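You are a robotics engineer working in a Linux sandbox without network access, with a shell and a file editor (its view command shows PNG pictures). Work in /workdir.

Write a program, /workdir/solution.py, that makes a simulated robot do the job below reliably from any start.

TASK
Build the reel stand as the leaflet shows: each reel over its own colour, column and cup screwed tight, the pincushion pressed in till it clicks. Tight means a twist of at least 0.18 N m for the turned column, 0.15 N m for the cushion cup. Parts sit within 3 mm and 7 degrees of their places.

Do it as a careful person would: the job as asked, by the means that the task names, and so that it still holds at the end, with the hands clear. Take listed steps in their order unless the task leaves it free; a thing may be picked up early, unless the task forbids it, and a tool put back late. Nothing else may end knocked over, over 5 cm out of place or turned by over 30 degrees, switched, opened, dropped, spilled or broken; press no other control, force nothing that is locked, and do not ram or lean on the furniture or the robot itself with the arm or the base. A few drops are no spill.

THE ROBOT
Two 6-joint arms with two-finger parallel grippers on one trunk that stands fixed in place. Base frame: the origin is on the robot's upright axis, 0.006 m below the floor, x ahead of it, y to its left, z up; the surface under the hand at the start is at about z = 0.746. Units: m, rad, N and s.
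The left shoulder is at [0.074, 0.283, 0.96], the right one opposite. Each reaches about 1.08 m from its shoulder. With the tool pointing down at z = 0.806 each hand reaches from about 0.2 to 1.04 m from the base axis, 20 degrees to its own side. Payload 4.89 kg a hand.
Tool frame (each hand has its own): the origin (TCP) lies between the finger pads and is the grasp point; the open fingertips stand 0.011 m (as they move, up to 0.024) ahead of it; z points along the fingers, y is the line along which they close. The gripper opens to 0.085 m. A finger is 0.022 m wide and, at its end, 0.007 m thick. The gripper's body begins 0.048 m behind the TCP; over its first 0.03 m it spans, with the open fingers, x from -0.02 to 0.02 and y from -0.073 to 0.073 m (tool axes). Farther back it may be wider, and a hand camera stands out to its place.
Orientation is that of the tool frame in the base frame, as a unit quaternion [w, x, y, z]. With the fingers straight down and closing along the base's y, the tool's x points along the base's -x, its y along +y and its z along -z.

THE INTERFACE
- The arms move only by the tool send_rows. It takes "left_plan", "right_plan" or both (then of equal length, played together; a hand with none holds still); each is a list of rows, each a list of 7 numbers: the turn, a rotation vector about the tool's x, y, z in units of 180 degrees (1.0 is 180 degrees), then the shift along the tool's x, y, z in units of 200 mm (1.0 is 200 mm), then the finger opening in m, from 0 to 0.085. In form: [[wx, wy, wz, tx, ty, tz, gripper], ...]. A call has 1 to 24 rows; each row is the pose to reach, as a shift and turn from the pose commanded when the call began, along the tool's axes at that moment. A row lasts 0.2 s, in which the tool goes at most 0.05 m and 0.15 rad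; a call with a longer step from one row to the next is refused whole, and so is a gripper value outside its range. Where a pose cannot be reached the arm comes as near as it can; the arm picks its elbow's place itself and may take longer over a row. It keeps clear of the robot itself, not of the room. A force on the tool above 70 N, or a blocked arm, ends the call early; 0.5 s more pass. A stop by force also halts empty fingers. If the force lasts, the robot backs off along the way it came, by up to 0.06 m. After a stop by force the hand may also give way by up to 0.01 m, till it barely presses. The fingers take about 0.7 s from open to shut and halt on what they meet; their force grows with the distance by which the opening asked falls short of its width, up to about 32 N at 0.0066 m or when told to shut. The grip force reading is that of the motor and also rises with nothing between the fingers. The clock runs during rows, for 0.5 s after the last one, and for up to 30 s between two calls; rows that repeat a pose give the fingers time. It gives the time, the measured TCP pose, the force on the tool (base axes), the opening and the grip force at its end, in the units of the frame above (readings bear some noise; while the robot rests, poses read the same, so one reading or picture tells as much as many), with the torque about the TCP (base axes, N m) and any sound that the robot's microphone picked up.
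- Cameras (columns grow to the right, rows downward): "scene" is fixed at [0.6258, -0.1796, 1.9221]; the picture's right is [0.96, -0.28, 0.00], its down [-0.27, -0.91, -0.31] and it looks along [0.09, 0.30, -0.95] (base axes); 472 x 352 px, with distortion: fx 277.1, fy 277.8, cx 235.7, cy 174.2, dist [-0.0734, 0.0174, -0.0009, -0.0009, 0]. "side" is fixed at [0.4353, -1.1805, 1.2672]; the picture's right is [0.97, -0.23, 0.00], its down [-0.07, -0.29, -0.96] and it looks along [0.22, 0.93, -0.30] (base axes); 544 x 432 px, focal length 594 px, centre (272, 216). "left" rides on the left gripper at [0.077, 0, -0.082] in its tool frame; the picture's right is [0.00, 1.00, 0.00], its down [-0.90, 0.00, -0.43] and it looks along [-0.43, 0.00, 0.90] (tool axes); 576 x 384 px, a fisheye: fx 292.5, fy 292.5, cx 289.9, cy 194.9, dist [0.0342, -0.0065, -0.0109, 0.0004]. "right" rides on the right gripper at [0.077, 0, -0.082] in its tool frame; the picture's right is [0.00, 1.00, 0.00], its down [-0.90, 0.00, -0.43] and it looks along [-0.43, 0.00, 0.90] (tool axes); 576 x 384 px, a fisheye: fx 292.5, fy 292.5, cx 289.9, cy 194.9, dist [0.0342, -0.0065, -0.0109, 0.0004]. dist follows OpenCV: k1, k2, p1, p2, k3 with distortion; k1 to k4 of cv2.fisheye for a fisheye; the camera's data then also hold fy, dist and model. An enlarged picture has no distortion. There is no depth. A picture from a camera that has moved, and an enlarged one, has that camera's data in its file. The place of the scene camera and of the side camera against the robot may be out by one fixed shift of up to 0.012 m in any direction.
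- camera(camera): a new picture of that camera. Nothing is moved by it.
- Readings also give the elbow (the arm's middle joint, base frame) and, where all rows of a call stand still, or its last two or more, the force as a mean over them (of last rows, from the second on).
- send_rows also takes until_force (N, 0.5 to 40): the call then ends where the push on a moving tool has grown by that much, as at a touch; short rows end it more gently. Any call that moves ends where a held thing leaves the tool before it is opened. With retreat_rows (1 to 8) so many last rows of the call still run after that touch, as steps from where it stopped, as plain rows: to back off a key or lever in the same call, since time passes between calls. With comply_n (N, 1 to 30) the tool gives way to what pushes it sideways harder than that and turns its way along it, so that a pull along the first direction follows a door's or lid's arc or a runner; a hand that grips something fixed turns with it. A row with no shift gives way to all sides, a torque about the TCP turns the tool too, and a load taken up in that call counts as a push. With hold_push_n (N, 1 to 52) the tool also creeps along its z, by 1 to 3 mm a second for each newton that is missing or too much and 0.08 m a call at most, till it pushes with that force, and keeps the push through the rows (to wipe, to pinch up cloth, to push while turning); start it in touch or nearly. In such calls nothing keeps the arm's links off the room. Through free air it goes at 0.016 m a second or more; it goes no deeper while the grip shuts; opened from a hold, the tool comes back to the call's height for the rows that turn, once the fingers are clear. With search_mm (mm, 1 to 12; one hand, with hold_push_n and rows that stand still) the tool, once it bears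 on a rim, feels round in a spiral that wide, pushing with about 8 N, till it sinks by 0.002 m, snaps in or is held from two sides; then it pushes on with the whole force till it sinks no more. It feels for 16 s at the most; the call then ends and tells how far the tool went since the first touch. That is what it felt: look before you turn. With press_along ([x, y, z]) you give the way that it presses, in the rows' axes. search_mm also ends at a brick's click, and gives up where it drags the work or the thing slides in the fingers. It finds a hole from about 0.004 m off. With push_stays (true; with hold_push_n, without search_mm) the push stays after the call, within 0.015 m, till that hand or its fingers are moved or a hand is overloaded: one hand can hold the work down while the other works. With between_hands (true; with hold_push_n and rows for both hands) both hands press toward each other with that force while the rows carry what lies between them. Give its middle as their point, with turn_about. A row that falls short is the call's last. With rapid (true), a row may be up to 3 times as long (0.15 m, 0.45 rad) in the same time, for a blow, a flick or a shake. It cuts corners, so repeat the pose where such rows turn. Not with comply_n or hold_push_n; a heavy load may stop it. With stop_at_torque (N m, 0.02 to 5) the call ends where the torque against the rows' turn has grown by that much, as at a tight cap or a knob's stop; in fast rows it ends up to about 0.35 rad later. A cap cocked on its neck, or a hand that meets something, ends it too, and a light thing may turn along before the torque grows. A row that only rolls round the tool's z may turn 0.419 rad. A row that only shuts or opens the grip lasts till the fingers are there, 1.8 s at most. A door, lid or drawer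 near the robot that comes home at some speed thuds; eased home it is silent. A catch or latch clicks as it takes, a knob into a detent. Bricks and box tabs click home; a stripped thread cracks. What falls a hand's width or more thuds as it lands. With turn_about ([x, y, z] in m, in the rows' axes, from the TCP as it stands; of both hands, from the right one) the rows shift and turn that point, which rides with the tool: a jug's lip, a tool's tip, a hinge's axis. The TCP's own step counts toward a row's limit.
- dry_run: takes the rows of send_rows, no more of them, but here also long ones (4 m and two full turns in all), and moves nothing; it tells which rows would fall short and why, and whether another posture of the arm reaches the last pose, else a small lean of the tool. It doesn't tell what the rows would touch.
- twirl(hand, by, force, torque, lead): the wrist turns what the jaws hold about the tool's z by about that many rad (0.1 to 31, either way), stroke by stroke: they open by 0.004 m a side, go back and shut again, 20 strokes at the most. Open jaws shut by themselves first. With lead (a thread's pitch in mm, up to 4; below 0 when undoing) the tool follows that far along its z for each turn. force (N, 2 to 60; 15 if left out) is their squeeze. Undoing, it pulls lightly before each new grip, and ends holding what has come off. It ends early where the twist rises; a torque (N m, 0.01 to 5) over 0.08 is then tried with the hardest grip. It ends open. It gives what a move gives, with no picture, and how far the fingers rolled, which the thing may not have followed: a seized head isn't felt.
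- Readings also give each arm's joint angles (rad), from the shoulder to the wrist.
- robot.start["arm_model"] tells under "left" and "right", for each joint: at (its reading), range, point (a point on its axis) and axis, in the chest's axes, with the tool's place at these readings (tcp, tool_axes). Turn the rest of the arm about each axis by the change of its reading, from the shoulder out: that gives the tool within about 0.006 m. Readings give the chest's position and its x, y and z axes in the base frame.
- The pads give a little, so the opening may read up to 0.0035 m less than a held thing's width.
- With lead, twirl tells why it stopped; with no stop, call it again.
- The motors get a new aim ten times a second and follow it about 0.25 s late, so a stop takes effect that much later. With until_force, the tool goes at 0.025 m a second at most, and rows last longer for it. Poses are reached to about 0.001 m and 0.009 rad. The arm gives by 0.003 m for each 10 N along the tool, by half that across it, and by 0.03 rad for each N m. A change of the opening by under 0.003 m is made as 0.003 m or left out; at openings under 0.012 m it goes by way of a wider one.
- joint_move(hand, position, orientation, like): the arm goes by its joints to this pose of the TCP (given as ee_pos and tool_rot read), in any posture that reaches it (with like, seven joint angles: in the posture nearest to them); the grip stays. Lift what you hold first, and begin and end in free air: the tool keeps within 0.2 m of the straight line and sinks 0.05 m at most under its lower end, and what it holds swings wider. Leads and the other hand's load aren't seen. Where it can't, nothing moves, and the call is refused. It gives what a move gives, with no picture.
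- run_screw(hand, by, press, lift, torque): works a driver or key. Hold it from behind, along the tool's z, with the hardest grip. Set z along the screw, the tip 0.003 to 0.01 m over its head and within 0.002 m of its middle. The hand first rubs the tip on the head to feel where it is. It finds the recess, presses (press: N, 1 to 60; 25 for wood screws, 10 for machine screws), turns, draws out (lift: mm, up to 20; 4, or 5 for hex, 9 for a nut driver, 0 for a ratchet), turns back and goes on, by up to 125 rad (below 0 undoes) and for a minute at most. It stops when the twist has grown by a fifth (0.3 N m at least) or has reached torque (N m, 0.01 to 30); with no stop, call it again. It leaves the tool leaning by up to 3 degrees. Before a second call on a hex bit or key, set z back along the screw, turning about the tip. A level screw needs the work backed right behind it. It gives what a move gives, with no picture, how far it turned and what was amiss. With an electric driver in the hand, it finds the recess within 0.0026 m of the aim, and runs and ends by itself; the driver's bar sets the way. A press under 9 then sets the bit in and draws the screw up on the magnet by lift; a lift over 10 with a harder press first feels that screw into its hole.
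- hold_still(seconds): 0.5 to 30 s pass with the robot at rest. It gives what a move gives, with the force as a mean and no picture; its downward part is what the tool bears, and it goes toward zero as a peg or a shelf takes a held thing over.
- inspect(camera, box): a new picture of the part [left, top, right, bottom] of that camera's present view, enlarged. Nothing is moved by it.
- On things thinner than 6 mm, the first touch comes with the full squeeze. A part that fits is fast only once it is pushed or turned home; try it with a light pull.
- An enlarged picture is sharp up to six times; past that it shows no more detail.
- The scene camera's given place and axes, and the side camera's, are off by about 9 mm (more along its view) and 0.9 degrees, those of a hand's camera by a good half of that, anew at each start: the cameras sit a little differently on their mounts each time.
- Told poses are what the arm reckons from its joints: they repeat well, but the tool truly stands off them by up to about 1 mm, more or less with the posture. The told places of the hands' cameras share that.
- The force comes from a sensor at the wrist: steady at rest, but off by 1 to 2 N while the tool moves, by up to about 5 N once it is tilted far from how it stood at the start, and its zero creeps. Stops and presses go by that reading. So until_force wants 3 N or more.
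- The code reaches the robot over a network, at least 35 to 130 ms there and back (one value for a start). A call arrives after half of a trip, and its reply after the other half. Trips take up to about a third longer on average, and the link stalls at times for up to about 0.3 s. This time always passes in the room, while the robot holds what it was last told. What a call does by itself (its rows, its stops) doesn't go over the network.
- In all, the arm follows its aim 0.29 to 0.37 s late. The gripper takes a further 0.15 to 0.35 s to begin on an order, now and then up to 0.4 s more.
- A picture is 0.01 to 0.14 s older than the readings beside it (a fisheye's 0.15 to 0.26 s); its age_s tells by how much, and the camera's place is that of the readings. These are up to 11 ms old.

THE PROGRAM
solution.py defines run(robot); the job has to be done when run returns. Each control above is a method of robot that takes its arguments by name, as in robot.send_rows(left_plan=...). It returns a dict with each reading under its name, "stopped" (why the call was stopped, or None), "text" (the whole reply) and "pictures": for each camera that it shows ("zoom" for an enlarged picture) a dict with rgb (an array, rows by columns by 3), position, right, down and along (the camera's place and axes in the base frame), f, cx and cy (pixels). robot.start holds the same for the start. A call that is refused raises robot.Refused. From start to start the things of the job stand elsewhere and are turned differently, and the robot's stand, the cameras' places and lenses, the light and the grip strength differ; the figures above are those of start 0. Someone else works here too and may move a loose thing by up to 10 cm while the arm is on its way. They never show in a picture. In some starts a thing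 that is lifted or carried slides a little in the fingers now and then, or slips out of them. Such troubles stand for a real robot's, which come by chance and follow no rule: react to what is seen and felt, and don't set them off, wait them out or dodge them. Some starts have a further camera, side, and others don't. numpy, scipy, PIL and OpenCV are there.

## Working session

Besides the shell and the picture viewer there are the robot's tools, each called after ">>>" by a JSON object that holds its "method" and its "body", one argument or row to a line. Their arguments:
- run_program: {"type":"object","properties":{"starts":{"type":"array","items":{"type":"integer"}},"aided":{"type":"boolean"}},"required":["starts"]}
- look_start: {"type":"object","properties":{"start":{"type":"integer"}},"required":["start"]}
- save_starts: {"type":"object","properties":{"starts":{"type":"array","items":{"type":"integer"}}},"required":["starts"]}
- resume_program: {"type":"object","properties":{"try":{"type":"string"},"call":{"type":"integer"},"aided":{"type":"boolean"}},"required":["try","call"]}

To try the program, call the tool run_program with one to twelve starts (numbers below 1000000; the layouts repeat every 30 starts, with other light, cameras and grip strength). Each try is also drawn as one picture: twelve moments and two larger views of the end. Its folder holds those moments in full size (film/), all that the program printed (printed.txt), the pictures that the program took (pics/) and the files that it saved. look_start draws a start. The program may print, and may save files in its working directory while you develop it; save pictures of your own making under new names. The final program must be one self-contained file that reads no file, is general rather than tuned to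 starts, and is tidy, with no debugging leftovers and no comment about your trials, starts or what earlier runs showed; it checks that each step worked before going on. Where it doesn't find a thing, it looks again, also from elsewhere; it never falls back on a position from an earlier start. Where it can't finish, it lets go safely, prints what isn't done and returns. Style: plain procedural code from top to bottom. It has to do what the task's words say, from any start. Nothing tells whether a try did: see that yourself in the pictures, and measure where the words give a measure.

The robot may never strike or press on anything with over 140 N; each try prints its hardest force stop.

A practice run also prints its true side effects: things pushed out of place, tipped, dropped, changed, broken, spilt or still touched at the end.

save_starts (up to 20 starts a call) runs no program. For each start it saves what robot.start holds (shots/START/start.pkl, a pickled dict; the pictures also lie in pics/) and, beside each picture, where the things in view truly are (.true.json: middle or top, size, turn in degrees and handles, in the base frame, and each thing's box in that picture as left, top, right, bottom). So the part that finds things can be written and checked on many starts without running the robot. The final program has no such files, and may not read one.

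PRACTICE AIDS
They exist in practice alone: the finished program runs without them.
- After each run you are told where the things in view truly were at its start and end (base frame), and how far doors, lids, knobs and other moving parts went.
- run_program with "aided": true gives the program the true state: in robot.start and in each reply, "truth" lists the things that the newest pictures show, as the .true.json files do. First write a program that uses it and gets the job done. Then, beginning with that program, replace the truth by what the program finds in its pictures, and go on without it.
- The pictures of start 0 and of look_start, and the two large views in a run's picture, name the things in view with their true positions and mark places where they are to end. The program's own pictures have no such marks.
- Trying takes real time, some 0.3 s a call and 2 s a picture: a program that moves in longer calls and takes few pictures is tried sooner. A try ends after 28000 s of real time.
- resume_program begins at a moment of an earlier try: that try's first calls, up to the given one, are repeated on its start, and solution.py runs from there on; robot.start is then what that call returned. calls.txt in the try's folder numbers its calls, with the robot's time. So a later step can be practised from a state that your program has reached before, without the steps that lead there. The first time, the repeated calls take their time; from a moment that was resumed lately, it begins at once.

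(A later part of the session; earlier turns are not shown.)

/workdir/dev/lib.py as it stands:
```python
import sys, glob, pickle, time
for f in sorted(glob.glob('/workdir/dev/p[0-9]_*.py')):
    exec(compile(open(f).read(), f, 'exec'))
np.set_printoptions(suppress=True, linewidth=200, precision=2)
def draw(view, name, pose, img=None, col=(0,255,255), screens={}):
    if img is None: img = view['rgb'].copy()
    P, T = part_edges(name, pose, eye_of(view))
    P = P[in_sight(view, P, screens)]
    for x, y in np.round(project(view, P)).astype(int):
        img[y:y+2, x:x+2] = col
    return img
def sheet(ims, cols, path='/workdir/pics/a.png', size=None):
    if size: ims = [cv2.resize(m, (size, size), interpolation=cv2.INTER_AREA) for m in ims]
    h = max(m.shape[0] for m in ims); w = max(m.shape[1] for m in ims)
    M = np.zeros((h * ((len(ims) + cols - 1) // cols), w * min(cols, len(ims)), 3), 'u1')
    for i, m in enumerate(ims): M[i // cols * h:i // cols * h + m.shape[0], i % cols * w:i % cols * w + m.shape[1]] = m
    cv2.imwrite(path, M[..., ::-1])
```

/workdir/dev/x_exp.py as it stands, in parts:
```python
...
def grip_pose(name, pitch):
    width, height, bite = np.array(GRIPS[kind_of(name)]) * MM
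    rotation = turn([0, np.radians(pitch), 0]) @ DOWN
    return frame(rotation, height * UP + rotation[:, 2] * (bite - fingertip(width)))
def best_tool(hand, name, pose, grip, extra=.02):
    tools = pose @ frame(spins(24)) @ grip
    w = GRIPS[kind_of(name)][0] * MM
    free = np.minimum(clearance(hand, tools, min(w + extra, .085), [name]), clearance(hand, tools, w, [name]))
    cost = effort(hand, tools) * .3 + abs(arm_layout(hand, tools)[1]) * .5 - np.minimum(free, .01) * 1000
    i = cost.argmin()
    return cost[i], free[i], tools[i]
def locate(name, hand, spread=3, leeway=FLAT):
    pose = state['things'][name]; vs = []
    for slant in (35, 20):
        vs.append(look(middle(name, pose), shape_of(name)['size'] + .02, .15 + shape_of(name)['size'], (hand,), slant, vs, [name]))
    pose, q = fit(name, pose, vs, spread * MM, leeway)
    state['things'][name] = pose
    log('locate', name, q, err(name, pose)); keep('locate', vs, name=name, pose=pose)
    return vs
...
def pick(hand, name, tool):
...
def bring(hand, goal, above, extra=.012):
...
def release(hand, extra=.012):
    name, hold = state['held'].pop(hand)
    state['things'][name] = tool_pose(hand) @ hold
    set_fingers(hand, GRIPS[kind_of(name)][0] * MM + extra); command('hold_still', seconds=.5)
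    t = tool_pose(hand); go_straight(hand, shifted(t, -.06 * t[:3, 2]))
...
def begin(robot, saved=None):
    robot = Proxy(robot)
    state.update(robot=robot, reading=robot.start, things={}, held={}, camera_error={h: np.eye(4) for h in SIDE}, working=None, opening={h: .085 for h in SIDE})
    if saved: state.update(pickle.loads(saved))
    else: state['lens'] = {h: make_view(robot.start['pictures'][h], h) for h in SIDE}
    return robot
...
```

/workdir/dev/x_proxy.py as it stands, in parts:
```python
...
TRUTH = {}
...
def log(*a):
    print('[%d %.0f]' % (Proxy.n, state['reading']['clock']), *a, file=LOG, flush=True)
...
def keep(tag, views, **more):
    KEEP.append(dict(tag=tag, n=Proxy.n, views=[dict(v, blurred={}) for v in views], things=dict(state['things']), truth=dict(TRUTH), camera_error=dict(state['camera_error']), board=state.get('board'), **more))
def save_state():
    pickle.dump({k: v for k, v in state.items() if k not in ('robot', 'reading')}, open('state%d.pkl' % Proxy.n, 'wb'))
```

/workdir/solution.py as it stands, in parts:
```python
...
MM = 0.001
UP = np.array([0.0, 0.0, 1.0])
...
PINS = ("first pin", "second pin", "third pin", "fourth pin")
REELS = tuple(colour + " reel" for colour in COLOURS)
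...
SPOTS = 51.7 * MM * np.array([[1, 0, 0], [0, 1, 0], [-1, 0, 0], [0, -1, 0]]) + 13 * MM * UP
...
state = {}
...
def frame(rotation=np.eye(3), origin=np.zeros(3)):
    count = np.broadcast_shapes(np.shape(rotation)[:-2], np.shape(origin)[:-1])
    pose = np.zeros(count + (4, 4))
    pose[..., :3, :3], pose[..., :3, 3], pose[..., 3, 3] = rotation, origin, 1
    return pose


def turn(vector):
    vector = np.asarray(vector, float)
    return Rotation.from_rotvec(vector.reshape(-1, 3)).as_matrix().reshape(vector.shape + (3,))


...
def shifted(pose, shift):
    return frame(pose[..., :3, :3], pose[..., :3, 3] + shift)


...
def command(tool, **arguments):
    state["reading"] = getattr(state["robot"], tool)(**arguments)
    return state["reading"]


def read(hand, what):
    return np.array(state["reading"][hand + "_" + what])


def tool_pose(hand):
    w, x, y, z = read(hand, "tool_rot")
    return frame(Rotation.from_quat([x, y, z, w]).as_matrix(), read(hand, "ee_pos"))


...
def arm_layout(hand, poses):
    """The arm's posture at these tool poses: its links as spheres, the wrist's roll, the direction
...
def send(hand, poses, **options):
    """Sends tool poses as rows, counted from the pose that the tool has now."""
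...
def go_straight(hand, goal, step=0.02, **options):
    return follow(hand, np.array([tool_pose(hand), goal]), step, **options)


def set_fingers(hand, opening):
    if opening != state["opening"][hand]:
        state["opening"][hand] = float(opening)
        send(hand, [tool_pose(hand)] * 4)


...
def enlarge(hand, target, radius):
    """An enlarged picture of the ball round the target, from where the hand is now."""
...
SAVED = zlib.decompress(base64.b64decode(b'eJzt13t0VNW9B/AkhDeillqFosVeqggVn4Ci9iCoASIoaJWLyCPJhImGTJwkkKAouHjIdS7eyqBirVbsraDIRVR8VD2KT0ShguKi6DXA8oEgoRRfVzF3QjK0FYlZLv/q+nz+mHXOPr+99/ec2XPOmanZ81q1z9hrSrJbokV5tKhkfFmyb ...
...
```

>>> {"method": "resume_program", "body": {
  "try": "011_start8",
  "call": 112,
  "aided": true
}}

```text
start 8: the program ran to its end; ended at 515 s after 74 calls; force stops 0; side effects: none; picture: runs/012_start8/film.png
truly, at the start (base frame, m): iron foot middle [0.395, -0.003, 0.79], turned -100.0 degrees; brass washer middle [0.37, 0.217, 0.749], turned 48.0 degrees; reel tier middle [0.603, 0.389, 0.769], turned -126.0 degrees; button dish middle [0.408, 0.305, 0.761], turned -164.0 degrees; reel pin middle [0.547, -0.158, 0.783], turned -93.0 degrees; cotton reel middle [0.454, -0.41, 0.772], turned -55.0 degrees; reel pin middle [0.597, -0.161, 0.783], turned -93.0 degrees; cotton reel middle [0.372, -0.229, 0.772], turned -72.0 degrees; reel pin middle [0.544, -0.208, 0.783], turned -93.0 degrees; cotton reel middle [0.394, -0.297, 0.772], turned 78.0 degrees; reel pin middle [0.594, -0.21, 0.783], turned -93.0 degrees; cotton reel middle [0.554, -0.311, 0.772], turned 24.0 degrees; turned column middle [0.482, 0.161, 0.768], turned 154.0 degrees; cushion cup middle [0.424, 0.447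, 0.763], turned 13.0 degrees; velvet pincushion middle [0.522, -0.442, 0.762], turned -88.0 degrees; yellow long-sleeved top middle [0.762, -0.191, 0.774], its own corners (two of the hem, then the upper outer ends) [[0.723, -0.269, 0.746], [0.688, -0.126, 0.748], [0.761, -0.095, 0.755], [0.782, -0.189, 0.748]], the middle of its top edge [0.803, -0.166, 0.769], 17% lying open
truly, at the end (base frame, m): iron foot middle [0.383, 0.012, 0.79], turned -138.0 degrees; brass washer middle [0.382, 0.012, 0.781], turned -18.0 degrees; reel tier middle [0.383, 0.012, 0.8], turned 148.0 degrees; button dish middle [0.424, -0.04, 0.805], turned -61.0 degrees; reel pin middle [0.547, -0.158, 0.783], turned -93.0 degrees; cotton reel middle [0.454, -0.41, 0.772], turned -55.0 degrees; reel pin middle [0.597, -0.161, 0.783], turned -93.0 degrees; cotton reel middle [0.372, -0.229, 0.772], turned -72.0 degrees; reel pin middle [0.544, -0.208, 0.783], turned -93.0 degrees; cotton reel middle [0.394, -0.297, 0.772], turned 78.0 degrees; reel pin middle [0.594, -0.21, 0.783], turned -93.0 degrees; cotton reel middle [0.554, -0.311, 0.772], turned 24.0 degrees; turned column middle [0.383, 0.012, 0.853], turned -87.0 degrees; cushion cup middle [0.406, -0.01, 0.831], turned 177.0 degrees; velvet pincushion middle [0.522, -0.442, 0.762], turned -88.0 degrees; grey work board middle [0.511, -0.001, 0.756], turned -93.0 degrees
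```

```bash
cd /workdir && cut -c1-900 runs/012*/log.txt | grep -v hold_still
```

```text
[1 237]     twirl {'hand': 'left', 'by': 12, 'force': 15, 'lead': 2, 'torque': 0.1} p [394.6  -3.2 869.5] F [ 0.5 -0.6  0. ] T [0.09, 0.07, -0.01] o 0.0398 0.1 STOP fingers rolled: 9.477 | strokes: 6 | stopped: the twist at the wrist rose to the torque asked for
[2 286] {'column': [([0.395, -0.003, 0.854], -48.0, 0)], 'foot': [([0.395, -0.003, 0.79], -100.0, 0)], 'tier': [([0.396, -0.003, 0.8], -174.0, 0)]}
[3 286]     twirl {'hand': 'left', 'by': 12, 'force': 15, 'lead': 2, 'torque': 0.25} p [394.7  -3.1 869.6] F [ 0.2 -0.6  0.1] T [0.09, 0.01, -0.01] o 0.0406 0.1 STOP fingers rolled: 0.0 | strokes: 2 | stopped: the twist at the wrist rose to the torque asked for
[4 299] {'column': [([0.395, -0.003, 0.854], -48.0, 0)], 'foot': [([0.395, -0.003, 0.79], -100.0, 0)], 'tier': [([0.396, -0.003, 0.8], -174.0, 0)]}
[5 299]     twirl {'hand': 'left', 'by': 12, 'force': 15, 'lead': 2, 'torque': 0.25} p [394.9  -3.2 869.8] F [ 0.3 -0.4  0. ] T [0.05, 0.03, -0.01] o 0.0398 0.1 STOP fingers rolled: 0.0 | strokes: 2 | stopped: the twist at the wrist rose to the torque asked for
[6 311] {'column': [([0.395, -0.003, 0.854], -48.0, 0)], 'foot': [([0.395, -0.003, 0.79], -100.0, 0)], 'tier': [([0.396, -0.003, 0.8], -174.0, 0)]}
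[7 311]     twirl {'hand': 'left', 'by': 12, 'force': 15, 'lead': 2, 'torque': 0.4} p [396.1  -3.8 866.8] F [ 0.7 -0.7  0. ] T [0.04, -0.02, -0.02] o 0.0 24.3 STOP fingers rolled: 9.25 | strokes: 7 | stopped: the grip shut on nothing
[8 388] {'column': [([0.377, 0.012, 0.854], -87.0, 3)], 'foot': [([0.381, 0.012, 0.791], -138.0, 3)], 'tier': [([0.38, 0.012, 0.8], 148.0, 3)]}
[15 401] locate tier [0.15 0.17] err [ 13.6 -16.1  -0.5] tilt 0.2/0
[19 407] locate column [0.13 0.12] err [ 12.4 -14.7   1.7] tilt 0.1/0
[23 413] locate dish [0.81 0.86] err [ 0.6 -0.2 -0.3] tilt 0.0/0
[26 417]     send_rows {'until_force': 8} p [408.4 304.7 775.5] F [ 0.2 -0.3  0.5] T [0.04, 0.02, 0.0] o 0.076 0.1  
[31 427] hold dish [0.87] err [ 0.3 -0.  -0.7] tilt 0.2/0 moved [0.04 0.28 0.17] mid [-0.25  0.39 15.21] axis [ 0.18 -0.05]
[31 427] place free 0.015554198637604714
[34 432] hold dish [0.88] err [ 0.5 -0.1 -1. ] tilt 0.1/0 moved [-0.45 -0.01  0.13] mid [-0.69  0.39 15.35] axis [ 0.22 -0.06]
[36 433]     send_rows {'until_force': 8} p [394.8  -3.7 901.9] F [ 0.3 -2.4  5.2] T [0.05, 0.03, 0.02] o 0.0562 29.8  
[36 436] lowered to [ 0.11 -1.09 -0.67]
[43 446] locate dish [0.17 0.19] err [-28.7  37.   81. ] tilt 0.5/180
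[47 453] locate cup [0.79 0.83] err [ 0.4  0.1 -0.7] tilt 0.0/0
[50 458]     send_rows {'until_force': 8} p [424.4 447.4 788.6] F [-0.2 -0.5  0.2] T [0.06, -0.03, -0.01] o 0.0616 0.0  
[55 467] hold cup [0.79] err [ 0.5  0.1 -0.9] tilt 0.2/0 moved [0.14 0.43 0.43] mid [ 0.2   0.15 26.88] axis [0.26 0.09]
[55 467] place free 0.016589836299419403
[58 473] hold cup [0.8] err [ 0.4  0.3 -0.8] tilt 0.3/0 moved [-0.13  0.37 -0.04] mid [ 0.08  0.52 26.83] axis [0.09 0.09]
[60 474]     send_rows {'until_force': 8} p [394.8  -2.7 927.7] F [ 0.  -0.1  0.4] T [0.02, -0.02, -0.01] o 0.0421 29.6  
[60 477] lowered to [-0.31  0.52 -2.86]
[61 477] {'cup': [([0.394, -0.002, 0.901], -55.0, 0)], 'dish': [([0.424, -0.04, 0.805], -61.0, 180)], 'column': [([0.383, 0.012, 0.853], -87.0, 0)], 'foot': [([0.383, 0.012, 0.79], -138.0, 0)]}
[62 477]     twirl {'hand': 'left', 'by': 8, 'force': 15, 'lead': 2, 'torque': 0.07} p [395.3  -2.6 924.1] F [-0.1 -0.3  0.4] T [0.05, -0.01, -0.01] o 0.0 22.6 STOP fingers rolled: 2.618 | strokes: 2 | stopped: the grip shut on nothing
[63 500] {'cup': [([0.406, -0.01, 0.831], 177.0, 83)], 'dish': [([0.424, -0.04, 0.805], -61.0, 180)], 'column': [([0.383, 0.012, 0.853], -87.0, 0)], 'foot': [([0.383, 0.012, 0.79], -138.0, 0)]}
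[64 500]     twirl {'hand': 'left', 'by': 8, 'force': 15, 'lead': 2, 'torque': 0.07} p [395.2  -2.6 924.1] F [-0.1 -0.3  0.3] T [0.06, -0.01, -0.01] o 0.0 22.7 STOP fingers rolled: 0.0 | strokes: 0 | stopped: the jaws are shut, and hold nothing
[65 502] {'cup': [([0.406, -0.01, 0.831], 177.0, 83)], 'dish': [([0.424, -0.04, 0.805], -61.0, 180)], 'column': [([0.383, 0.012, 0.853], -87.0, 0)], 'foot': [([0.383, 0.012, 0.79], -138.0, 0)]}
[66 502]     twirl {'hand': 'left', 'by': 8, 'force': 15, 'lead': 2, 'torque': 0.22} p [395.2  -2.6 924.1] F [ 0.1 -0.3  0.5] T [0.05, 0.02, -0.01] o 0.0 22.7 STOP fingers rolled: 0.0 | strokes: 0 | stopped: the jaws are shut, and hold nothing
[67 504] {'cup': [([0.406, -0.01, 0.831], 177.0, 83)], 'dish': [([0.424, -0.04, 0.805], -61.0, 180)], 'column': [([0.383, 0.012, 0.853], -87.0, 0)], 'foot': [([0.383, 0.012, 0.79], -138.0, 0)]}
[74 515] locate cup [0.15 0.14] err [-10.6   6.8  72. ] tilt 0.1/83
```

```bash
cd /workdir && cat > /tmp/e2.py <<'EOF'
def peek(h, *names):
    v = enlarge(h, tool_pose(h)[:3, 3] - .04 * UP, .08); keep('peek', [v])
    log({k: [(t['centre'], t['yaw'], t['tilt']) for t in TRUTH[k]] for k in names})
def roll(h, angle, step, **o):
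    n = int(np.ceil(abs(angle) / step))
    return send(h, list(tool_pose(h) @ frame(turn(np.outer(np.r_[np.arange(1, n + 1), n, n] * angle / n, UP)))), **o)
def q6(h): return read(h, 'joint angles')[-1]
def experiment(robot):
    robot = begin(robot, SAVED); h = 'left'; T = state['things']
    state['opening'][h] = .04
    for k in range(4):
        roll(h, -2.4 - arm_layout(h, tool_pose(h)[None])[1][0], .4); log('q6', q6(h))
        set_fingers(h, 0); command('hold_still', seconds=.5)
        st = roll(h, 4.3, .2, stop_at_torque=.1); log('q6', q6(h)); command('hold_still', seconds=.5)
        peek(h, 'column', 'foot', 'tier')
        set_fingers(h, .04)
        if st: break
    roll(h, -1 - arm_layout(h, tool_pose(h)[None])[1][0], .4)
    for push in (0, 15, 35):
        command('hold_still', seconds=.5)
        set_fingers(h, 0); command('hold_still', seconds=.5)
        if push: send(h, [tool_pose(h)] * 10, hold_push_n=push)
        t = tool_pose(h); 
        for k in range(10):
            r = command('send_rows', left_plan=[[0, 0, .02 / np.pi, 0, 0, 0, 0]] * 3)
            log(push, k, q6(h), r['left_wrist_force'], r['left_ft_torque'], r['left_opening'])
        peek(h, 'column', 'foot', 'tier')
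        set_fingers(h, .04)
EOF
cat dev/p[0-9]_*.py dev/x_proxy.py dev/x_exp.py /tmp/saved.py /tmp/e2.py > solution.py; python3 -c "import solution"
```

```text
(no output)
```

>>> {"method": "resume_program", "body": {
  "try": "011_start8",
  "call": 112,
  "aided": true
}}

```text
start 8: the program ran to its end; ended at 351 s after 69 calls; force stops 0; side effects: none; picture: runs/013_start8/film.png
truly, at the start (base frame, m): iron foot middle [0.395, -0.003, 0.79], turned -100.0 degrees; brass washer middle [0.37, 0.217, 0.749], turned 48.0 degrees; reel tier middle [0.603, 0.389, 0.769], turned -126.0 degrees; button dish middle [0.408, 0.305, 0.761], turned -164.0 degrees; reel pin middle [0.547, -0.158, 0.783], turned -93.0 degrees; cotton reel middle [0.454, -0.41, 0.772], turned -55.0 degrees; reel pin middle [0.597, -0.161, 0.783], turned -93.0 degrees; cotton reel middle [0.372, -0.229, 0.772], turned -72.0 degrees; reel pin middle [0.544, -0.208, 0.783], turned -93.0 degrees; cotton reel middle [0.394, -0.297, 0.772], turned 78.0 degrees; reel pin middle [0.594, -0.21, 0.783], turned -93.0 degrees; cotton reel middle [0.554, -0.311, 0.772], turned 24.0 degrees; turned column middle [0.482, 0.161, 0.768], turned 154.0 degrees; cushion cup middle [0.424, 0.447, 0.763], turned 13.0 degrees; velvet pincushion middle [0.522, -0.442, 0.762], turned -88.0 degrees; yellow long-sleeved top middle [0.762, -0.191, 0.774], its own corners (two of the hem, then the upper outer ends) [[0.723, -0.269, 0.746], [0.688, -0.126, 0.748], [0.761, -0.095, 0.755], [0.782, -0.189, 0.748]], the middle of its top edge [0.803, -0.166, 0.769], 17% lying open
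truly, at the end (base frame, m): iron foot middle [0.395, -0.003, 0.79], turned -101.0 degrees; reel tier middle [0.396, -0.003, 0.8], turned -176.0 degrees; button dish middle [0.408, 0.304, 0.761], turned -164.0 degrees; reel pin middle [0.547, -0.158, 0.783], turned -93.0 degrees; cotton reel middle [0.454, -0.41, 0.772], turned -55.0 degrees; reel pin middle [0.597, -0.161, 0.783], turned -93.0 degrees; cotton reel middle [0.372, -0.229, 0.772], turned -72.0 degrees; reel pin middle [0.544, -0.208, 0.783], turned -93.0 degrees; cotton reel middle [0.394, -0.297, 0.772], turned 78.0 degrees; reel pin middle [0.594, -0.211, 0.783], turned -93.0 degrees; cotton reel middle [0.555, -0.312, 0.772], turned 24.0 degrees; turned column middle [0.395, -0.003, 0.854], turned -47.0 degrees; cushion cup middle [0.424, 0.447, 0.763], turned 13.0 degrees; velvet pincushion middle [0.522, -0.442, 0.762], turned -88.0 degrees; grey work board middle [0.511, -0.001, 0.756], turned -93.0 degrees; green shorts middle [0.784, 0.105, 0.777], its own corners (two of the hem, then the upper outer ends) [[0.83, 0.063, 0.746], [0.816, 0.174, 0.746], [0.84, 0.189, 0.77], [0.873, 0.058, 0.749]], the middle of its top edge [0.797, 0.19, 0.79], 20% lying open
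```

```bash
cd /workdir && cut -c1-400 runs/013*/log.txt
```

```text
[1 239] q6 2.395
[3 241]     hold_still {'seconds': 0.5} p [394.8  -2.7 870.7] F [-0.2 -0.4  0.6] T [0.06, 0.05, 0.0] o 0.0269 30.1  
[4 242]     send_rows {'stop_at_torque': 0.1} p [394.3  -3.3 870.1] F [-2.3 -1.3 -0.4] T [-0.17, -0.1, 0.02] o 0.0269 29.7  
[4 249] q6 -1.906
[5 249]     hold_still {'seconds': 0.5} p [394.3  -3.3 870.1] F [-2.1 -1.4 -0.4] T [-0.16, -0.03, -0.03] o 0.0269 29.7  
[6 250] {'column': [([0.395, -0.003, 0.855], -83.0, 0)], 'foot': [([0.395, -0.003, 0.79], -100.0, 0)], 'tier': [([0.395, -0.003, 0.8], -174.0, 0)]}
[8 255] q6 2.398
[10 258]     hold_still {'seconds': 0.5} p [394.7  -2.4 870.9] F [-1.4 -0.8 -0.3] T [0.06, 0.05, -0.01] o 0.0269 29.8  
[11 259]     send_rows {'stop_at_torque': 0.1} p [395.  -3. 870.] F [ 0.4 -0.6 -2.3] T [0.04, 0.0, 0.02] o 0.0269 30.1  
[11 268] q6 -1.902
[12 268]     hold_still {'seconds': 0.5} p [395.  -3. 870.] F [ 0.2 -0.4 -2.7] T [0.04, 0.01, 0.02] o 0.0269 29.4  
[13 269] {'column': [([0.395, -0.003, 0.854], 30.0, 0)], 'foot': [([0.395, -0.003, 0.79], -100.0, 0)], 'tier': [([0.396, -0.003, 0.8], -174.0, 0)]}
[15 275] q6 2.402
[17 277]     hold_still {'seconds': 0.5} p [395.   -2.6 870.9] F [ 1.1 -0.5 -0.1] T [0.07, 0.05, 0.01] o 0.0269 30.3  
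[18 278]     send_rows {'stop_at_torque': 0.1} p [395.2  -2.6 870.6] F [ 0.4 -0.1  0. ] T [0.08, 0.06, -0.26] o 0.0265 29.8 STOP stopped in row 8 (left hand): the torque grew by the amount asked; the commanded pose is now the measured one
[18 280] q6 1.213
[19 280]     hold_still {'seconds': 0.5} p [395.2  -2.6 870.6] F [ 0.3 -0.3  0. ] T [0.09, 0.04, -0.2] o 0.0265 29.0  
[20 282] {'column': [([0.395, -0.003, 0.854], -44.0, 0)], 'foot': [([0.395, -0.003, 0.79], -100.0, 0)], 'tier': [([0.395, -0.003, 0.8], -174.0, 0)]}
[23 285]     hold_still {'seconds': 0.5} p [395.2  -2.6 870.6] F [ 0.3 -0.4  0. ] T [0.06, 0.04, -0.01] o 0.0406 0.0  
[25 288]     hold_still {'seconds': 0.5} p [395.3  -2.7 870.7] F [ 0.2 -0.6  0.2] T [0.05, 0.02, -0.02] o 0.0269 29.8  
[26 291] 0 0 0.986 [-0.5, -0.5, 0.1] [0.07, 0.0, 0.24] 0.0269
[27 292] 0 1 0.967 [0.7, -0.2, 0.0] [0.02, 0.05, 0.18] 0.0269
[28 293] 0 2 0.944 [0.4, -0.4, -0.2] [0.05, 0.08, 0.15] 0.0269
[29 295] 0 3 0.92 [0.0, -0.4, 0.2] [0.04, 0.02, 0.16] 0.0269
[30 296] 0 4 0.901 [0.0, -0.5, 0.3] [0.05, 0.01, 0.17] 0.0269
[31 297] 0 5 0.881 [0.0, -0.6, 0.1] [0.05, -0.01, 0.19] 0.0265
[32 299] 0 6 0.862 [0.4, -0.5, 0.3] [0.06, 0.06, 0.23] 0.0265
[33 300] 0 7 0.843 [0.2, -0.7, -0.1] [0.07, 0.03, 0.25] 0.0265
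[34 301] 0 8 0.826 [0.4, -0.8, -0.1] [0.03, 0.02, 0.28] 0.0265
[35 303] 0 9 0.808 [-0.1, -0.3, 0.0] [0.04, -0.02, 0.29] 0.0265
[36 303] {'column': [([0.395, -0.003, 0.854], -46.0, 0)], 'foot': [([0.395, -0.003, 0.79], -101.0, 0)], 'tier': [([0.395, -0.003, 0.8], -175.0, 0)]}
[38 305]     hold_still {'seconds': 0.5} p [395.7  -2.7 870.8] F [ 0.  -0.2  0.1] T [0.03, 0.0, -0.02] o 0.0406 0.0  
[40 308]     hold_still {'seconds': 0.5} p [395.7  -2.7 870.9] F [ 0.2 -0.2  0.3] T [0.03, 0.01, -0.04] o 0.0269 29.7  
[41 309]     send_rows {'hold_push_n': 15} p [395.7  -2.8 870.8] F [-2.7  2.6 14.7] T [0.09, 0.08, -0.02] o 0.0269 29.3  
[42 313] 15 0 0.785 [-3.2, 2.6, 14.5] [0.06, 0.07, 0.28] 0.0269
[43 315] 15 1 0.766 [-3.1, 2.6, 14.3] [0.08, 0.05, 0.27] 0.0269
[44 316] 15 2 0.747 [-3.3, 2.5, 14.8] [0.08, 0.04, 0.3] 0.0269
[45 317] 15 3 0.726 [-2.2, 3.0, 14.6] [0.06, 0.1, 0.29] 0.0269
[46 319] 15 4 0.703 [-0.6, 3.2, 11.6] [0.03, -0.03, 0.23] 0.0269
[47 320] 15 5 0.682 [-0.7, -0.6, 11.3] [0.02, 0.06, 0.23] 0.0269
[48 321] 15 6 0.667 [0.7, 0.2, 11.4] [0.08, 0.0, 0.23] 0.0269
[49 323] 15 7 0.642 [-2.2, 2.2, 12.1] [0.07, 0.01, 0.2] 0.0269
[50 324] 15 8 0.621 [1.1, 0.5, 10.9] [0.1, 0.0, 0.19] 0.0269
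[51 326] 15 9 0.602 [-1.4, -0.7, 11.1] [-0.02, 0.0, 0.16] 0.0269
[52 326] {'column': [([0.395, -0.003, 0.854], -47.0, 0)], 'foot': [([0.395, -0.003, 0.79], -101.0, 0)], 'tier': [([0.396, -0.003, 0.8], -175.0, 0)]}
[54 328]     hold_still {'seconds': 0.5} p [395.8  -2.8 869.3] F [-0.1 -0.6 -0.1] T [0.08, 0.0, -0.01] o 0.0406 0.1  
[56 331]     hold_still {'seconds': 0.5} p [395.8  -2.8 869.4] F [ 0.  -0.4  0.4] T [0.05, 0.01, -0.03] o 0.0269 29.7  
[57 332]     send_rows {'hold_push_n': 35} p [397.   -2.9 851.3] F [-0.7  3.1 24.2] T [0.04, 0.04, -0.02] o 0.0269 30.0  
[58 336] 35 0 0.578 [-0.6, 2.1, 21.9] [0.06, 0.04, 0.09] 0.0265
[59 338] 35 1 0.555 [0.0, 2.1, 21.1] [0.08, 0.01, 0.08] 0.0265
[60 339] 35 2 0.539 [-0.3, 2.5, 21.3] [-0.01, 0.06, 0.16] 0.0265
[61 340] 35 3 0.518 [-0.1, 2.1, 18.8] [-0.07, 0.0, 0.2] 0.0265
[62 342] 35 4 0.497 [0.0, 2.2, 19.2] [-0.05, 0.06, 0.17] 0.0265
[63 343] 35 5 0.48 [-0.2, 2.4, 19.4] [-0.11, 0.0, 0.22] 0.0265
[64 345] 35 6 0.461 [0.2, 2.3, 19.6] [-0.15, 0.01, 0.2] 0.0265
[65 346] 35 7 0.44 [0.0, 2.1, 19.1] [-0.03, -0.03, 0.26] 0.0261
[66 347] 35 8 0.421 [0.0, 1.7, 19.2] [-0.08, 0.07, 0.27] 0.0261
[67 349] 35 9 0.403 [0.4, 2.2, 19.3] [-0.12, 0.05, 0.29] 0.0261
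[68 349] {'column': [([0.395, -0.003, 0.853], -47.0, 0)], 'foot': [([0.395, -0.003, 0.79], -101.0, 0)], 'tier': [([0.396, -0.003, 0.799], -176.0, 0)]}
```

```bash
cd /workdir && cat > /tmp/e2.py <<'EOF'
def peek(h, *names):
    v = enlarge(h, tool_pose(h)[:3, 3] - .04 * UP, .08); keep('peek', [v])
    log({k: [(t['centre'], t['yaw'], t['tilt']) for t in TRUTH[k]] for k in names})
def experiment(robot):
    robot = begin(robot, SAVED); h = 'left'; T = state['things']
    command('twirl', hand=h, by=12, force=15, lead=1.2, torque=.07)
    peek(h, 'column', 'foot', 'tier')
    command('twirl', hand=h, by=.5, force=15, lead=1.2, torque=.25)
    peek(h, 'column', 'foot', 'tier')
    state['opening'][h] = .04; release(h); T['column'] = shifted(T['foot'], .059 * UP)
    h = 'right'
    locate('tier', h); save_state()
    for n, s in zip(PINS, SPOTS):
        locate(n, h)
        pick(h, n, best_tool(h, n, T[n], grip_pose(n, 0))[2])
        bring(h, T['tier'] @ frame(origin=s - .01 * UP), 10 * MM); release(h); locate(n, h); save_state()
    for n, p in zip(REELS, PINS):
        locate(n, h)
        pick(h, n, best_tool(h, n, T[n], grip_pose(n, 0))[2])
        bring(h, shifted(T[p], .012 * UP), 42 * MM); release(h); locate(n, h); save_state()
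    h = 'left'
    n = 'dish'; locate('column', h); locate(n, h)
    pick(h, n, best_tool(h, n, T[n], grip_pose(n, 0))[2])
    bring(h, shifted(T['column'], 66 * MM * UP), 14 * MM); release(h); locate(n, h)
    n = 'cup'; locate(n, h)
    pick(h, n, best_tool(h, n, T[n], grip_pose(n, 0))[2])
    bring(h, shifted(T['column'], 71 * MM * UP), 9 * MM); save_state()
    peek(h, 'cup', 'dish', 'column', 'foot')
    for by, tq in ((6, .07), (20, .07), (.5, .21)):
        command('twirl', hand=h, by=by, force=15, lead=1, torque=tq)
        peek(h, 'cup', 'dish', 'column', 'foot')
    state['opening'][h] = .055; release(h); T['cup'] = shifted(T['column'], .071 * UP); locate(n, h); save_state()
    h = 'right'; locate(n, h); n = 'pincushion'; locate(n, h)
    pick(h, n, best_tool(h, n, T[n], grip_pose(n, 0))[2])
    bring(h, shifted(T['cup'], 25 * MM * UP), 11 * MM); peek(h, 'cup', n); release(h); save_state()
    set_fingers(h, .02)
    go_straight(h, shifted(tool_pose(h), -.06 * UP), .005, until_force=5)
    for f in (10, 20, 30, 40, 50):
        send(h, [tool_pose(h)] * 12, hold_push_n=f)
        peek(h, 'cup', n)
    go_straight(h, shifted(tool_pose(h), .06 * UP)); locate(n, h, 6); save_state()
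EOF
cat dev/p[0-9]_*.py dev/x_proxy.py dev/x_exp.py /tmp/saved.py /tmp/e2.py > solution.py; python3 -c "import solution"
```

```text
(no output)
```

>>> {"method": "resume_program", "body": {
  "try": "011_start8",
  "call": 112,
  "aided": true
}}

```text
start 8: the program ran to its end; ended at 913 s after 307 calls; force stops 0; side effects: none; picture: runs/014_start8/film.png
truly, at the start (base frame, m): iron foot middle [0.395, -0.003, 0.79], turned -100.0 degrees; brass washer middle [0.37, 0.217, 0.749], turned 48.0 degrees; reel tier middle [0.603, 0.389, 0.769], turned -126.0 degrees; button dish middle [0.408, 0.305, 0.761], turned -164.0 degrees; reel pin middle [0.547, -0.158, 0.783], turned -93.0 degrees; cotton reel middle [0.454, -0.41, 0.772], turned -55.0 degrees; reel pin middle [0.597, -0.161, 0.783], turned -93.0 degrees; cotton reel middle [0.372, -0.229, 0.772], turned -72.0 degrees; reel pin middle [0.544, -0.208, 0.783], turned -93.0 degrees; cotton reel middle [0.394, -0.297, 0.772], turned 78.0 degrees; reel pin middle [0.594, -0.21, 0.783], turned -93.0 degrees; cotton reel middle [0.554, -0.311, 0.772], turned 24.0 degrees; turned column middle [0.482, 0.161, 0.768], turned 154.0 degrees; cushion cup middle [0.424, 0.447, 0.763], turned 13.0 degrees; velvet pincushion middle [0.522, -0.442, 0.762], turned -88.0 degrees; yellow long-sleeved top middle [0.762, -0.191, 0.774], its own corners (two of the hem, then the upper outer ends) [[0.723, -0.269, 0.746], [0.688, -0.126, 0.748], [0.761, -0.095, 0.755], [0.782, -0.189, 0.748]], the middle of its top edge [0.803, -0.166, 0.769], 17% lying open
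truly, at the end (base frame, m): iron foot middle [0.396, -0.003, 0.79], turned -100.0 degrees; reel tier middle [0.396, -0.003, 0.8], turned -174.0 degrees; button dish middle [0.396, -0.003, 0.886], turned 155.0 degrees; reel pin middle [0.345, -0.006, 0.826], turned -71.0 degrees; cotton reel middle [0.344, -0.006, 0.828], turned -11.0 degrees; reel pin middle [0.4, -0.053, 0.826], turned -40.0 degrees; cotton reel middle [0.399, -0.054, 0.828], turned -11.0 degrees; reel pin middle [0.448, 0.002, 0.826], turned -71.0 degrees; cotton reel middle [0.448, 0.001, 0.828], turned 109.0 degrees; reel pin middle [0.391, 0.049, 0.826], turned -55.0 degrees; cotton reel middle [0.391, 0.049, 0.828], turned 95.0 degrees; turned column middle [0.396, -0.003, 0.853], turned -48.0 degrees; cushion cup middle [0.396, -0.003, 0.902], turned -65.0 degrees; velvet pincushion middle [0.396, -0.003, 0.929], turned 34.0 degrees; grey work board middle [0.511, 0.0, 0.756], turned -93.0 degrees; green shorts middle [0.784, 0.105, 0.777], its own corners (two of the hem, then the upper outer ends) [[0.83, 0.063, 0.746], [0.816, 0.174, 0.746], [0.84, 0.189, 0.77], [0.873, 0.058, 0.749]], the middle of its top edge [0.797, 0.19, 0.79], 20% lying open
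```

```bash
cd /workdir && cut -c1-300 runs/014*/log.txt | grep -v hold_still
```

```text
[1 237]     twirl {'hand': 'left', 'by': 12, 'force': 15, 'lead': 1.2, 'torque': 0.07} p [395.7  -3.8 869.8] F [ 0.2 -0.1 -0.1] T [0.02, 0.04, 0.0] o 0.0398 0.0 STOP fingers rolled: 9.477 | strokes: 6 | stopped: the twist at the wrist rose to the torque asked for
[2 288] {'column': [([0.395, -0.003, 0.854], -44.0, 0)], 'foot': [([0.395, -0.003, 0.79], -100.0, 0)], 'tier': [([0.395, -0.003, 0.8], -174.0, 0)]}
[3 288]     twirl {'hand': 'left', 'by': 0.5, 'force': 15, 'lead': 1.2, 'torque': 0.25} p [395.5  -3.5 870. ] F [ 0.2 -0.4  0.2] T [0.07, 0.05, -0.01] o 0.0406 0.1 STOP fingers rolled: 0.0 | strokes: 2 | stopped: the twist at the wrist rose to the torque asked for
[4 301] {'column': [([0.395, -0.003, 0.854], -47.0, 0)], 'foot': [([0.395, -0.003, 0.79], -100.0, 0)], 'tier': [([0.395, -0.003, 0.8], -174.0, 0)]}
[12 315] locate tier [0.5  0.51] err [ 0.3  0.4 -1.1] tilt 0.0/0
[16 320] locate first pin [0.77 0.8 ] err [0.  0.3 0.4] tilt 0.0/0
[19 326]     send_rows {'until_force': 8} p [ 546.7 -158.   811.8] F [ 0.2 -0.1  0.7] T [0.03, 0.03, 0.03] o 0.0265 0.0  
[24 335] hold first pin [0.64] err [-0.2  0.1 -0.6] tilt 0.9/0 moved [ 0.19 -0.43  0.35] mid [-0.32 -0.21 28.88] axis [-0.62 -0.12]
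[24 335] place free 0.01524327826499939
[27 339] hold first pin [0.79] err [-0.1  0.2 -0.1] tilt 0.9/1 moved [-0.18  0.01  0.32] mid [-0.5 -0.2 29.2] axis [ 0.42 -0.02]
[29 341]     send_rows {'until_force': 8} p [343.6  -7.  854.1] F [0.1 0.1 1. ] T [0.0, -0.03, 0.02] o 0.0055 28.3 STOP stopped in row 4 (right hand): touch
[29 342] lowered to [ 0.14 -0.08  9.93]
[36 352] locate first pin [0.8  0.81] err [ 0.1  0.  -0.5] tilt 0.3/0
[40 359] locate second pin [0.77 0.76] err [0.  0.5 0.3] tilt 0.0/0
[43 364]     send_rows {'until_force': 8} p [ 597.3 -160.5  811.5] F [0.2 0.  0.6] T [0.02, 0.03, 0.04] o 0.0261 0.0  
[48 373] hold second pin [0.79] err [-0.4 -0.3 -0.7] tilt 0.4/0 moved [0.21 0.46 0.41] mid [ 0.5   0.22 28.72] axis [0.36 0.28]
[48 373] place free 0.013038655191659927
[51 377] hold second pin [0.78] err [-0.3  0.3 -1. ] tilt 0.3/0 moved [ 0.24 -0.25  0.3 ] mid [ 0.75 -0.03 29.02] axis [-0.06  0.14]
[53 379]     send_rows {'until_force': 8} p [399.8 -52.9 854.3] F [0.2 0.5 0.7] T [-0.04, 0.03, 0.02] o 0.0055 28.7 STOP stopped in row 5 (right hand): touch
[53 380] lowered to [-0.21  0.59 10.29]
[60 391] locate second pin [0.78 0.79] err [ 0.4  0.3 -0.4] tilt 0.3/0
[64 397] locate third pin [0.79 0.83] err [ 0.3  0.4 -0. ] tilt 0.1/0
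[67 401]     send_rows {'until_force': 8} p [ 544.1 -207.2  810.8] F [0.4 0.2 0.4] T [-0.01, 0.07, 0.02] o 0.0261 0.0  
[72 410] hold third pin [0.79] err [-0.  -0.3 -0.4] tilt 0.3/0 moved [0.1  0.42 0.28] mid [ 0.13  0.   28.1 ] axis [ 0.02 -0.06]
[72 410] place free 0.014655021399259567
[75 414] hold third pin [0.78] err [-0.   0.2 -1.2] tilt 0.5/0 moved [ 0.02 -0.12  0.33] mid [ 0.15 -0.11 28.43] axis [-0.35 -0.05]
[77 416]     send_rows {'until_force': 8} p [446.9   1.9 853.2] F [0.5 0.4 0.6] T [-0.04, 0.06, 0.03] o 0.0055 28.7 STOP stopped in row 5 (right hand): touch
[77 418] lowered to [0.14 0.08 9.84]
[84 427] locate third pin [0.79 0.78] err [ 0.1 -0.6 -0.5] tilt 0.2/0
[88 433] locate fourth pin [0.76 0.77] err [ 0.3 -0.6  0.1] tilt 0.0/0
[91 437]     send_rows {'until_force': 8} p [ 594.5 -211.   811.1] F [-0.2  0.   0.8] T [0.01, -0.02, 0.03] o 0.0261 0.1  
[96 447] hold fourth pin [0.81] err [ 0.4  0.  -1.2] tilt 0.2/0 moved [-0.01 -0.47  0.3 ] mid [ 0.16 -0.   28.27] axis [ 0.07 -0.13]
[96 447] place free 0.011329085066914558
[99 452] hold fourth pin [0.82] err [-0.2 -0.3 -1.3] tilt 0.3/0 moved [ 0.03 -0.02  0.36] mid [ 0.19 -0.02 28.63] axis [-0.04 -0.12]
[101 453]     send_rows {'until_force': 8} p [391.1  49.  853.5] F [0.2 0.2 1.9] T [0.04, 0.01, 0.02] o 0.0055 28.0 STOP stopped in row 5 (right hand): touch
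[101 455] lowered to [ 0.04 -0.09  9.96]
[108 465] locate fourth pin [0.8  0.81] err [-0.3 -0.4 -0.4] tilt 0.2/0
[112 472] locate blue reel [0.87 0.86] err [ 0.1 -0.4 -1.3] tilt 0.0/0
[115 477]     send_rows {'until_force': 8} p [ 454.7 -410.2  790.1] F [-0.3 -0.1  0.3] T [0.02, -0.04, 0.02] o 0.0488 0.1  
[120 487] hold blue reel [0.86] err [ 0.6 -0.3 -1.4] tilt 0.0/0 moved [-0.32  0.28  0.52] mid [ 0.32 -0.06 19.96] axis [-0.23  0.11]
[120 487] place free 0.011499999664723873
[123 492] hold blue reel [0.83] err [ 0.4  0.7 -1.5] tilt 0.3/0 moved [ 0.02 -0.01  0.13] mid [ 0.34 -0.08 20.09] axis [-0.3  0.1]
[125 494]     send_rows {'until_force': 8} p [344.2  -6.4 846.1] F [-0.8 -1.3  4.6] T [-0.01, 0.05, 0.0] o 0.03 29.5  
[125 498] lowered to [-0.02  0.42 -1.53]
[132 512] locate blue reel [0.81 0.82] err [-0.1  0.1 -0.4] tilt 0.2/0
[136 519] locate green reel [0.73 0.73] err [-0.2 -0.6 -1. ] tilt 0.0/0
[139 524]     send_rows {'until_force': 8} p [ 371.7 -229.8  789.3] F [0.  0.1 0.1] T [-0.02, 0.01, 0.02] o 0.0488 0.0  
[144 533] hold green reel [0.79] err [ 0.3 -0.  -1.2] tilt 0.4/0 moved [-0.5  -0.36  0.88] mid [-0.52 -0.2  19.3 ] axis [-0.15  0.04]
[144 533] place free 0.011250000089406968
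[147 538] hold green reel [0.75] err [ 0.2  0.2 -2.1] tilt 0.4/0 moved [0.01 0.11 0.07] mid [-0.51 -0.1  19.37] axis [-0.16  0.01]
[149 540]     send_rows {'until_force': 8} p [398.8 -53.8 845.3] F [-0.3  0.1  2.6] T [0.05, 0.02, 0.04] o 0.0296 30.0  
[149 544] lowered to [-0.3   0.3  -1.63]
[156 555] locate green reel [0.78 0.75] err [ 0.1 -0.2 -0.8] tilt 0.2/0
[160 560] locate yellow reel [0.79 0.85] err [ 0.1  0.5 -1.2] tilt 0.0/0
[163 564]     send_rows {'until_force': 8} p [ 394.4 -297.1  789.9] F [-0.1 -0.1  0.2] T [0.01, 0.0, 0.03] o 0.0491 0.0  
[168 574] hold yellow reel [0.85] err [ 0.4  0.3 -1.5] tilt 0.1/0 moved [-0.74 -0.57  0.77] mid [-0.55 -0.02 19.98] axis [0.44 0.19]
[168 574] place free 0.011499999664723873
[171 578] hold yellow reel [0.82] err [ 0.2  0.2 -1.4] tilt 0.3/0 moved [ 0.35 -0.01 -0.19] mid [-0.2  -0.03 19.79] axis [0.28 0.12]
[173 580]     send_rows {'until_force': 8} p [447.3   1.2 846.1] F [-0.9 -0.7  5.2] T [-0.08, 0.07, 0.04] o 0.0296 29.8  
[173 584] lowered to [ 0.29 -0.17 -1.21]
[180 595] locate yellow reel [0.83 0.83] err [ 0.2  0.2 -1.1] tilt 0.2/0
[184 601] locate red reel [0.77 0.81] err [-0.4 -0.4 -1. ] tilt 0.0/0
[187 605]     send_rows {'until_force': 8} p [ 554.5 -311.3  789.4] F [ 0.1 -0.3 -0.2] T [0.03, 0.03, 0.04] o 0.0495 0.0  
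[192 615] hold red reel [0.88] err [ 0.8 -0.3 -1.1] tilt 0.0/0 moved [-0.42 -0.02  0.85] mid [-0.54  0.03 19.35] axis [ 0.21 -0.04]
[192 615] place free 0.011499999664723873
[195 620] hold red reel [0.85] err [ 0.4  0.6 -2.2] tilt 0.2/0 moved [ 0.08 -0.08  0.21] mid [-0.46 -0.04 19.56] axis [ 0.04 -0.01]
[197 622]     send_rows {'until_force': 8} p [390.5  48.1 845.5] F [-0.9 -0.9  5.3] T [-0.06, 0.09, 0.04] o 0.0296 29.3  
[197 626] lowered to [ 0.05 -0.07 -1.62]
[204 637] locate red reel [0.81 0.83] err [ 0.1  0.4 -0.9] tilt 0.5/0
[209 647] locate column [0.76 0.76] err [ 0.6 -0.4 -0.2] tilt 0.2/0
[213 654] locate dish [0.8  0.84] err [ 0.7 -0.2 -0.4] tilt 0.0/0
[216 658]     send_rows {'until_force': 8} p [409.  303.9 775.5] F [ 0.7 -0.2  0.7] T [0.03, 0.09, -0.01] o 0.0764 0.0  
[221 668] hold dish [0.87] err [ 0.7 -0.  -0.3] tilt 0.2/0 moved [ 0.41 -0.3   0.7 ] mid [ 0.59  0.31 15.8 ] axis [ 0.29 -0.02]
[221 668] place free 0.015813206896185875
[224 673] hold dish [0.87] err [ 0.2  0.  -0.6] tilt 0.3/0 moved [-0.07 -0.01 -0.2 ] mid [ 0.52  0.29 15.6 ] axis [ 0.31 -0.  ]
[226 674]     send_rows {'until_force': 8} p [395.7  -3.7 900.9] F [-0.7  0.6  4.8] T [0.05, 0.02, 0.02] o 0.0562 29.3  
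[226 677] lowered to [-0.18  0.32 -0.99]
[233 687] locate dish [0.75 0.82] err [ 0.8 -0.3 -0. ] tilt 0.3/0
[237 694] locate cup [0.78 0.82] err [ 0.3 -0.  -0.5] tilt 0.0/0
[240 699]     send_rows {'until_force': 8} p [424.5 447.2 789. ] F [0.1 0.  0.3] T [0.01, 0.01, -0.02] o 0.0616 0.0  
[245 709] hold cup [0.78] err [-0.   0.2 -0.5] tilt 0.2/0 moved [0.04 0.44 0.65] mid [ 0.3   0.51 27.25] axis [ 0.12 -0.28]
[245 709] place free 0.01625158229470253
[248 714] hold cup [0.79] err [ 0.5 -0.1 -0.4] tilt 0.2/0 moved [-0.34 -0.22  0.04] mid [-0.04  0.29 27.29] axis [ 0.09 -0.29]
[250 716]     send_rows {'until_force': 8} p [395.6  -3.6 932.4] F [0.3 0.3 1.2] T [-0.16, -0.03, -0.04] o 0.0421 29.6 STOP stopped in row 7 (left hand): touch
[250 718] lowered to [ 0.13 -0.12  2.31]
[251 718] {'cup': [([0.395, -0.003, 0.905], -55.0, 0)], 'dish': [([0.395, -0.003, 0.886], 155.0, 0)], 'column': [([0.395, -0.003, 0.853], -47.0, 0)], 'foot': [([0.395, -0.003, 0.79], -100.0, 0)]}
[252 718]     twirl {'hand': 'left', 'by': 6, 'force': 15, 'lead': 1, 'torque': 0.07} p [395.1  -3.3 931.9] F [ 0.3 -0.2  0.5] T [0.02, 0.03, -0.01] o 0.0616 0.0  fingers rolled: 6.004 | strokes: 4
[253 749] {'cup': [([0.395, -0.003, 0.904], -38.0, 0)], 'dish': [([0.395, -0.003, 0.886], 155.0, 0)], 'column': [([0.395, -0.003, 0.853], -47.0, 0)], 'foot': [([0.395, -0.003, 0.79], -100.0, 0)]}
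[254 749]     twirl {'hand': 'left', 'by': 20, 'force': 15, 'lead': 1, 'torque': 0.07} p [395.5  -3.4 931.1] F [ 0.4 -0.1  0. ] T [0.01, 0.04, -0.02] o 0.0616 0.1 STOP fingers rolled: 12.601 | strokes: 7 | stopped: the twist at the wrist rose to the torque asked for
[255 813] {'cup': [([0.395, -0.003, 0.902], -55.0, 0)], 'dish': [([0.395, -0.003, 0.886], 153.0, 0)], 'column': [([0.395, -0.003, 0.853], -49.0, 0)], 'foot': [([0.395, -0.003, 0.79], -100.0, 0)]}
[256 813]     twirl {'hand': 'left', 'by': 0.5, 'force': 15, 'lead': 1, 'torque': 0.21} p [395.5  -3.5 931.3] F [ 0.2  0.1 -0.6] T [-0.01, 0.01, -0.02] o 0.0616 0.1 STOP fingers rolled: 0.0 | strokes: 2 | stopped: the twist at the wrist rose to the torque asked for
[257 827] {'cup': [([0.395, -0.003, 0.902], -65.0, 0)], 'dish': [([0.395, -0.003, 0.886], 155.0, 0)], 'column': [([0.395, -0.003, 0.853], -48.0, 0)], 'foot': [([0.395, -0.003, 0.79], -100.0, 0)]}
[264 837] locate cup [0.82 0.8 ] err [ 0.3 -0.6  0.5] tilt 0.2/0
[269 846] locate cup [0.77 0.82] err [ 0.5  0.  -0.7] tilt 0.1/0
[273 854] locate pincushion [0.8  0.78] err [ 0.7 -0.1 -0.5] tilt 0.0/0
[276 860]     send_rows {'until_force': 8} p [ 522.9 -442.2  780.5] F [ 0.1  0.7 -0.4] T [-0.1, 0.02, 0.03] o 0.0655 0.1  
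[281 869] hold pincushion [0.9] err [-0.1 -0.3 -1.6] tilt 0.3/0 moved [-0.41  0.36  0.69] mid [-0.33  0.14 19.73] axis [0.42 0.  ]
[281 869] place free 0.006920411333441734
[284 876] hold pincushion [0.83] err [ 0.1 -0.2 -1.7] tilt 0.2/0 moved [ 0.01  0.05 -0.13] mid [-0.31  0.19 19.59] axis [0.66 0.  ]
[286 878]     send_rows {'until_force': 8} p [395.7  -2.8 948.4] F [0.1 0.6 1. ] T [-0.08, 0.13, 0.03] o 0.0437 29.6 STOP stopped in row 8 (right hand): touch
[286 880] lowered to [0.2  0.37 2.48]
[287 880] {'cup': [([0.395, -0.003, 0.902], -65.0, 0)], 'pincushion': [([0.396, -0.003, 0.931], 35.0, 0)]}
[292 888]     send_rows {'until_force': 5} p [395.8  -2.8 970.9] F [0.1 0.  1.7] T [-0.04, 0.09, 0.03] o 0.0207 0.2 STOP stopped in row 10 (right hand): touch
[293 890]     send_rows {'hold_push_n': 10} p [395.9  -2.4 970.6] F [-1.1 -1.2  9.7] T [-0.05, 0.09, 0.03] o 0.0207 0.0  
[294 893] {'cup': [([0.395, -0.003, 0.902], -65.0, 0)], 'pincushion': [([0.396, -0.003, 0.93], 34.0, 0)]}
[295 893]     send_rows {'hold_push_n': 20} p [395.7  -2.5 969.1] F [-2.3 -2.4 19.1] T [-0.12, 0.18, 0.02] o 0.0211 2.0  heard: snap
[296 897] {'cup': [([0.395, -0.003, 0.902], -65.0, 0)], 'pincushion': [([0.395, -0.003, 0.929], 34.0, 0)]}
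[297 897]     send_rows {'hold_push_n': 30} p [395.7  -2.2 968.9] F [-4.1 -3.5 28.6] T [-0.19, 0.18, 0.01] o 0.0218 3.8  
[298 900] {'cup': [([0.395, -0.003, 0.902], -65.0, 0)], 'pincushion': [([0.396, -0.003, 0.929], 34.0, 0)]}
[299 900]     send_rows {'hold_push_n': 40} p [395.8  -2.1 968.7] F [-5.6 -4.6 39.9] T [-0.23, 0.25, 0.01] o 0.0226 5.1  
[300 903] {'cup': [([0.396, -0.003, 0.902], -65.0, 0)], 'pincushion': [([0.396, -0.003, 0.929], 34.0, 0)]}
[301 903]     send_rows {'hold_push_n': 50} p [396.1  -2.2 968.6] F [-5.8 -3.7 49.2] T [-0.2, 0.28, 0.01] o 0.0238 7.9  
[302 906] {'cup': [([0.396, -0.003, 0.902], -65.0, 0)], 'pincushion': [([0.396, -0.003, 0.929], 34.0, 0)]}
[303 906]     send_rows {} p [ 395.9   -2.7 1004.2] F [ 0.7  0.3 -0.6] T [-0.05, 0.11, 0.01] o 0.0199 0.0 STOP stopped in row 5 (right hand): the held thing left the tool; the commanded pose is now the measured one
[307 913] locate pincushion [0.66 0.63] err [ 0.1  0.4 -0.7] tilt 0.2/0
```

```bash
cd /workdir && cat > /tmp/t3.py <<'EOF'
exec(open('/workdir/dev/lib.py').read())
K=pickle.load(open('/workdir/runs/014_start8/keep.pkl','rb'))
ims=[]
for n in (27,36,123,224,248,251,284,287,307):
    k=[k for k in K if k['n']==n][0]; state['camera_error']=k['camera_error']; v=k['views'][0]
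    ims.append(draw(v,k['name'],k['pose']) if 'name' in k and n in (27,224,284) else v['rgb'])
sheet(ims,3,size=380)
EOF
python3 /tmp/t3.py
```

```text
(no output)
```

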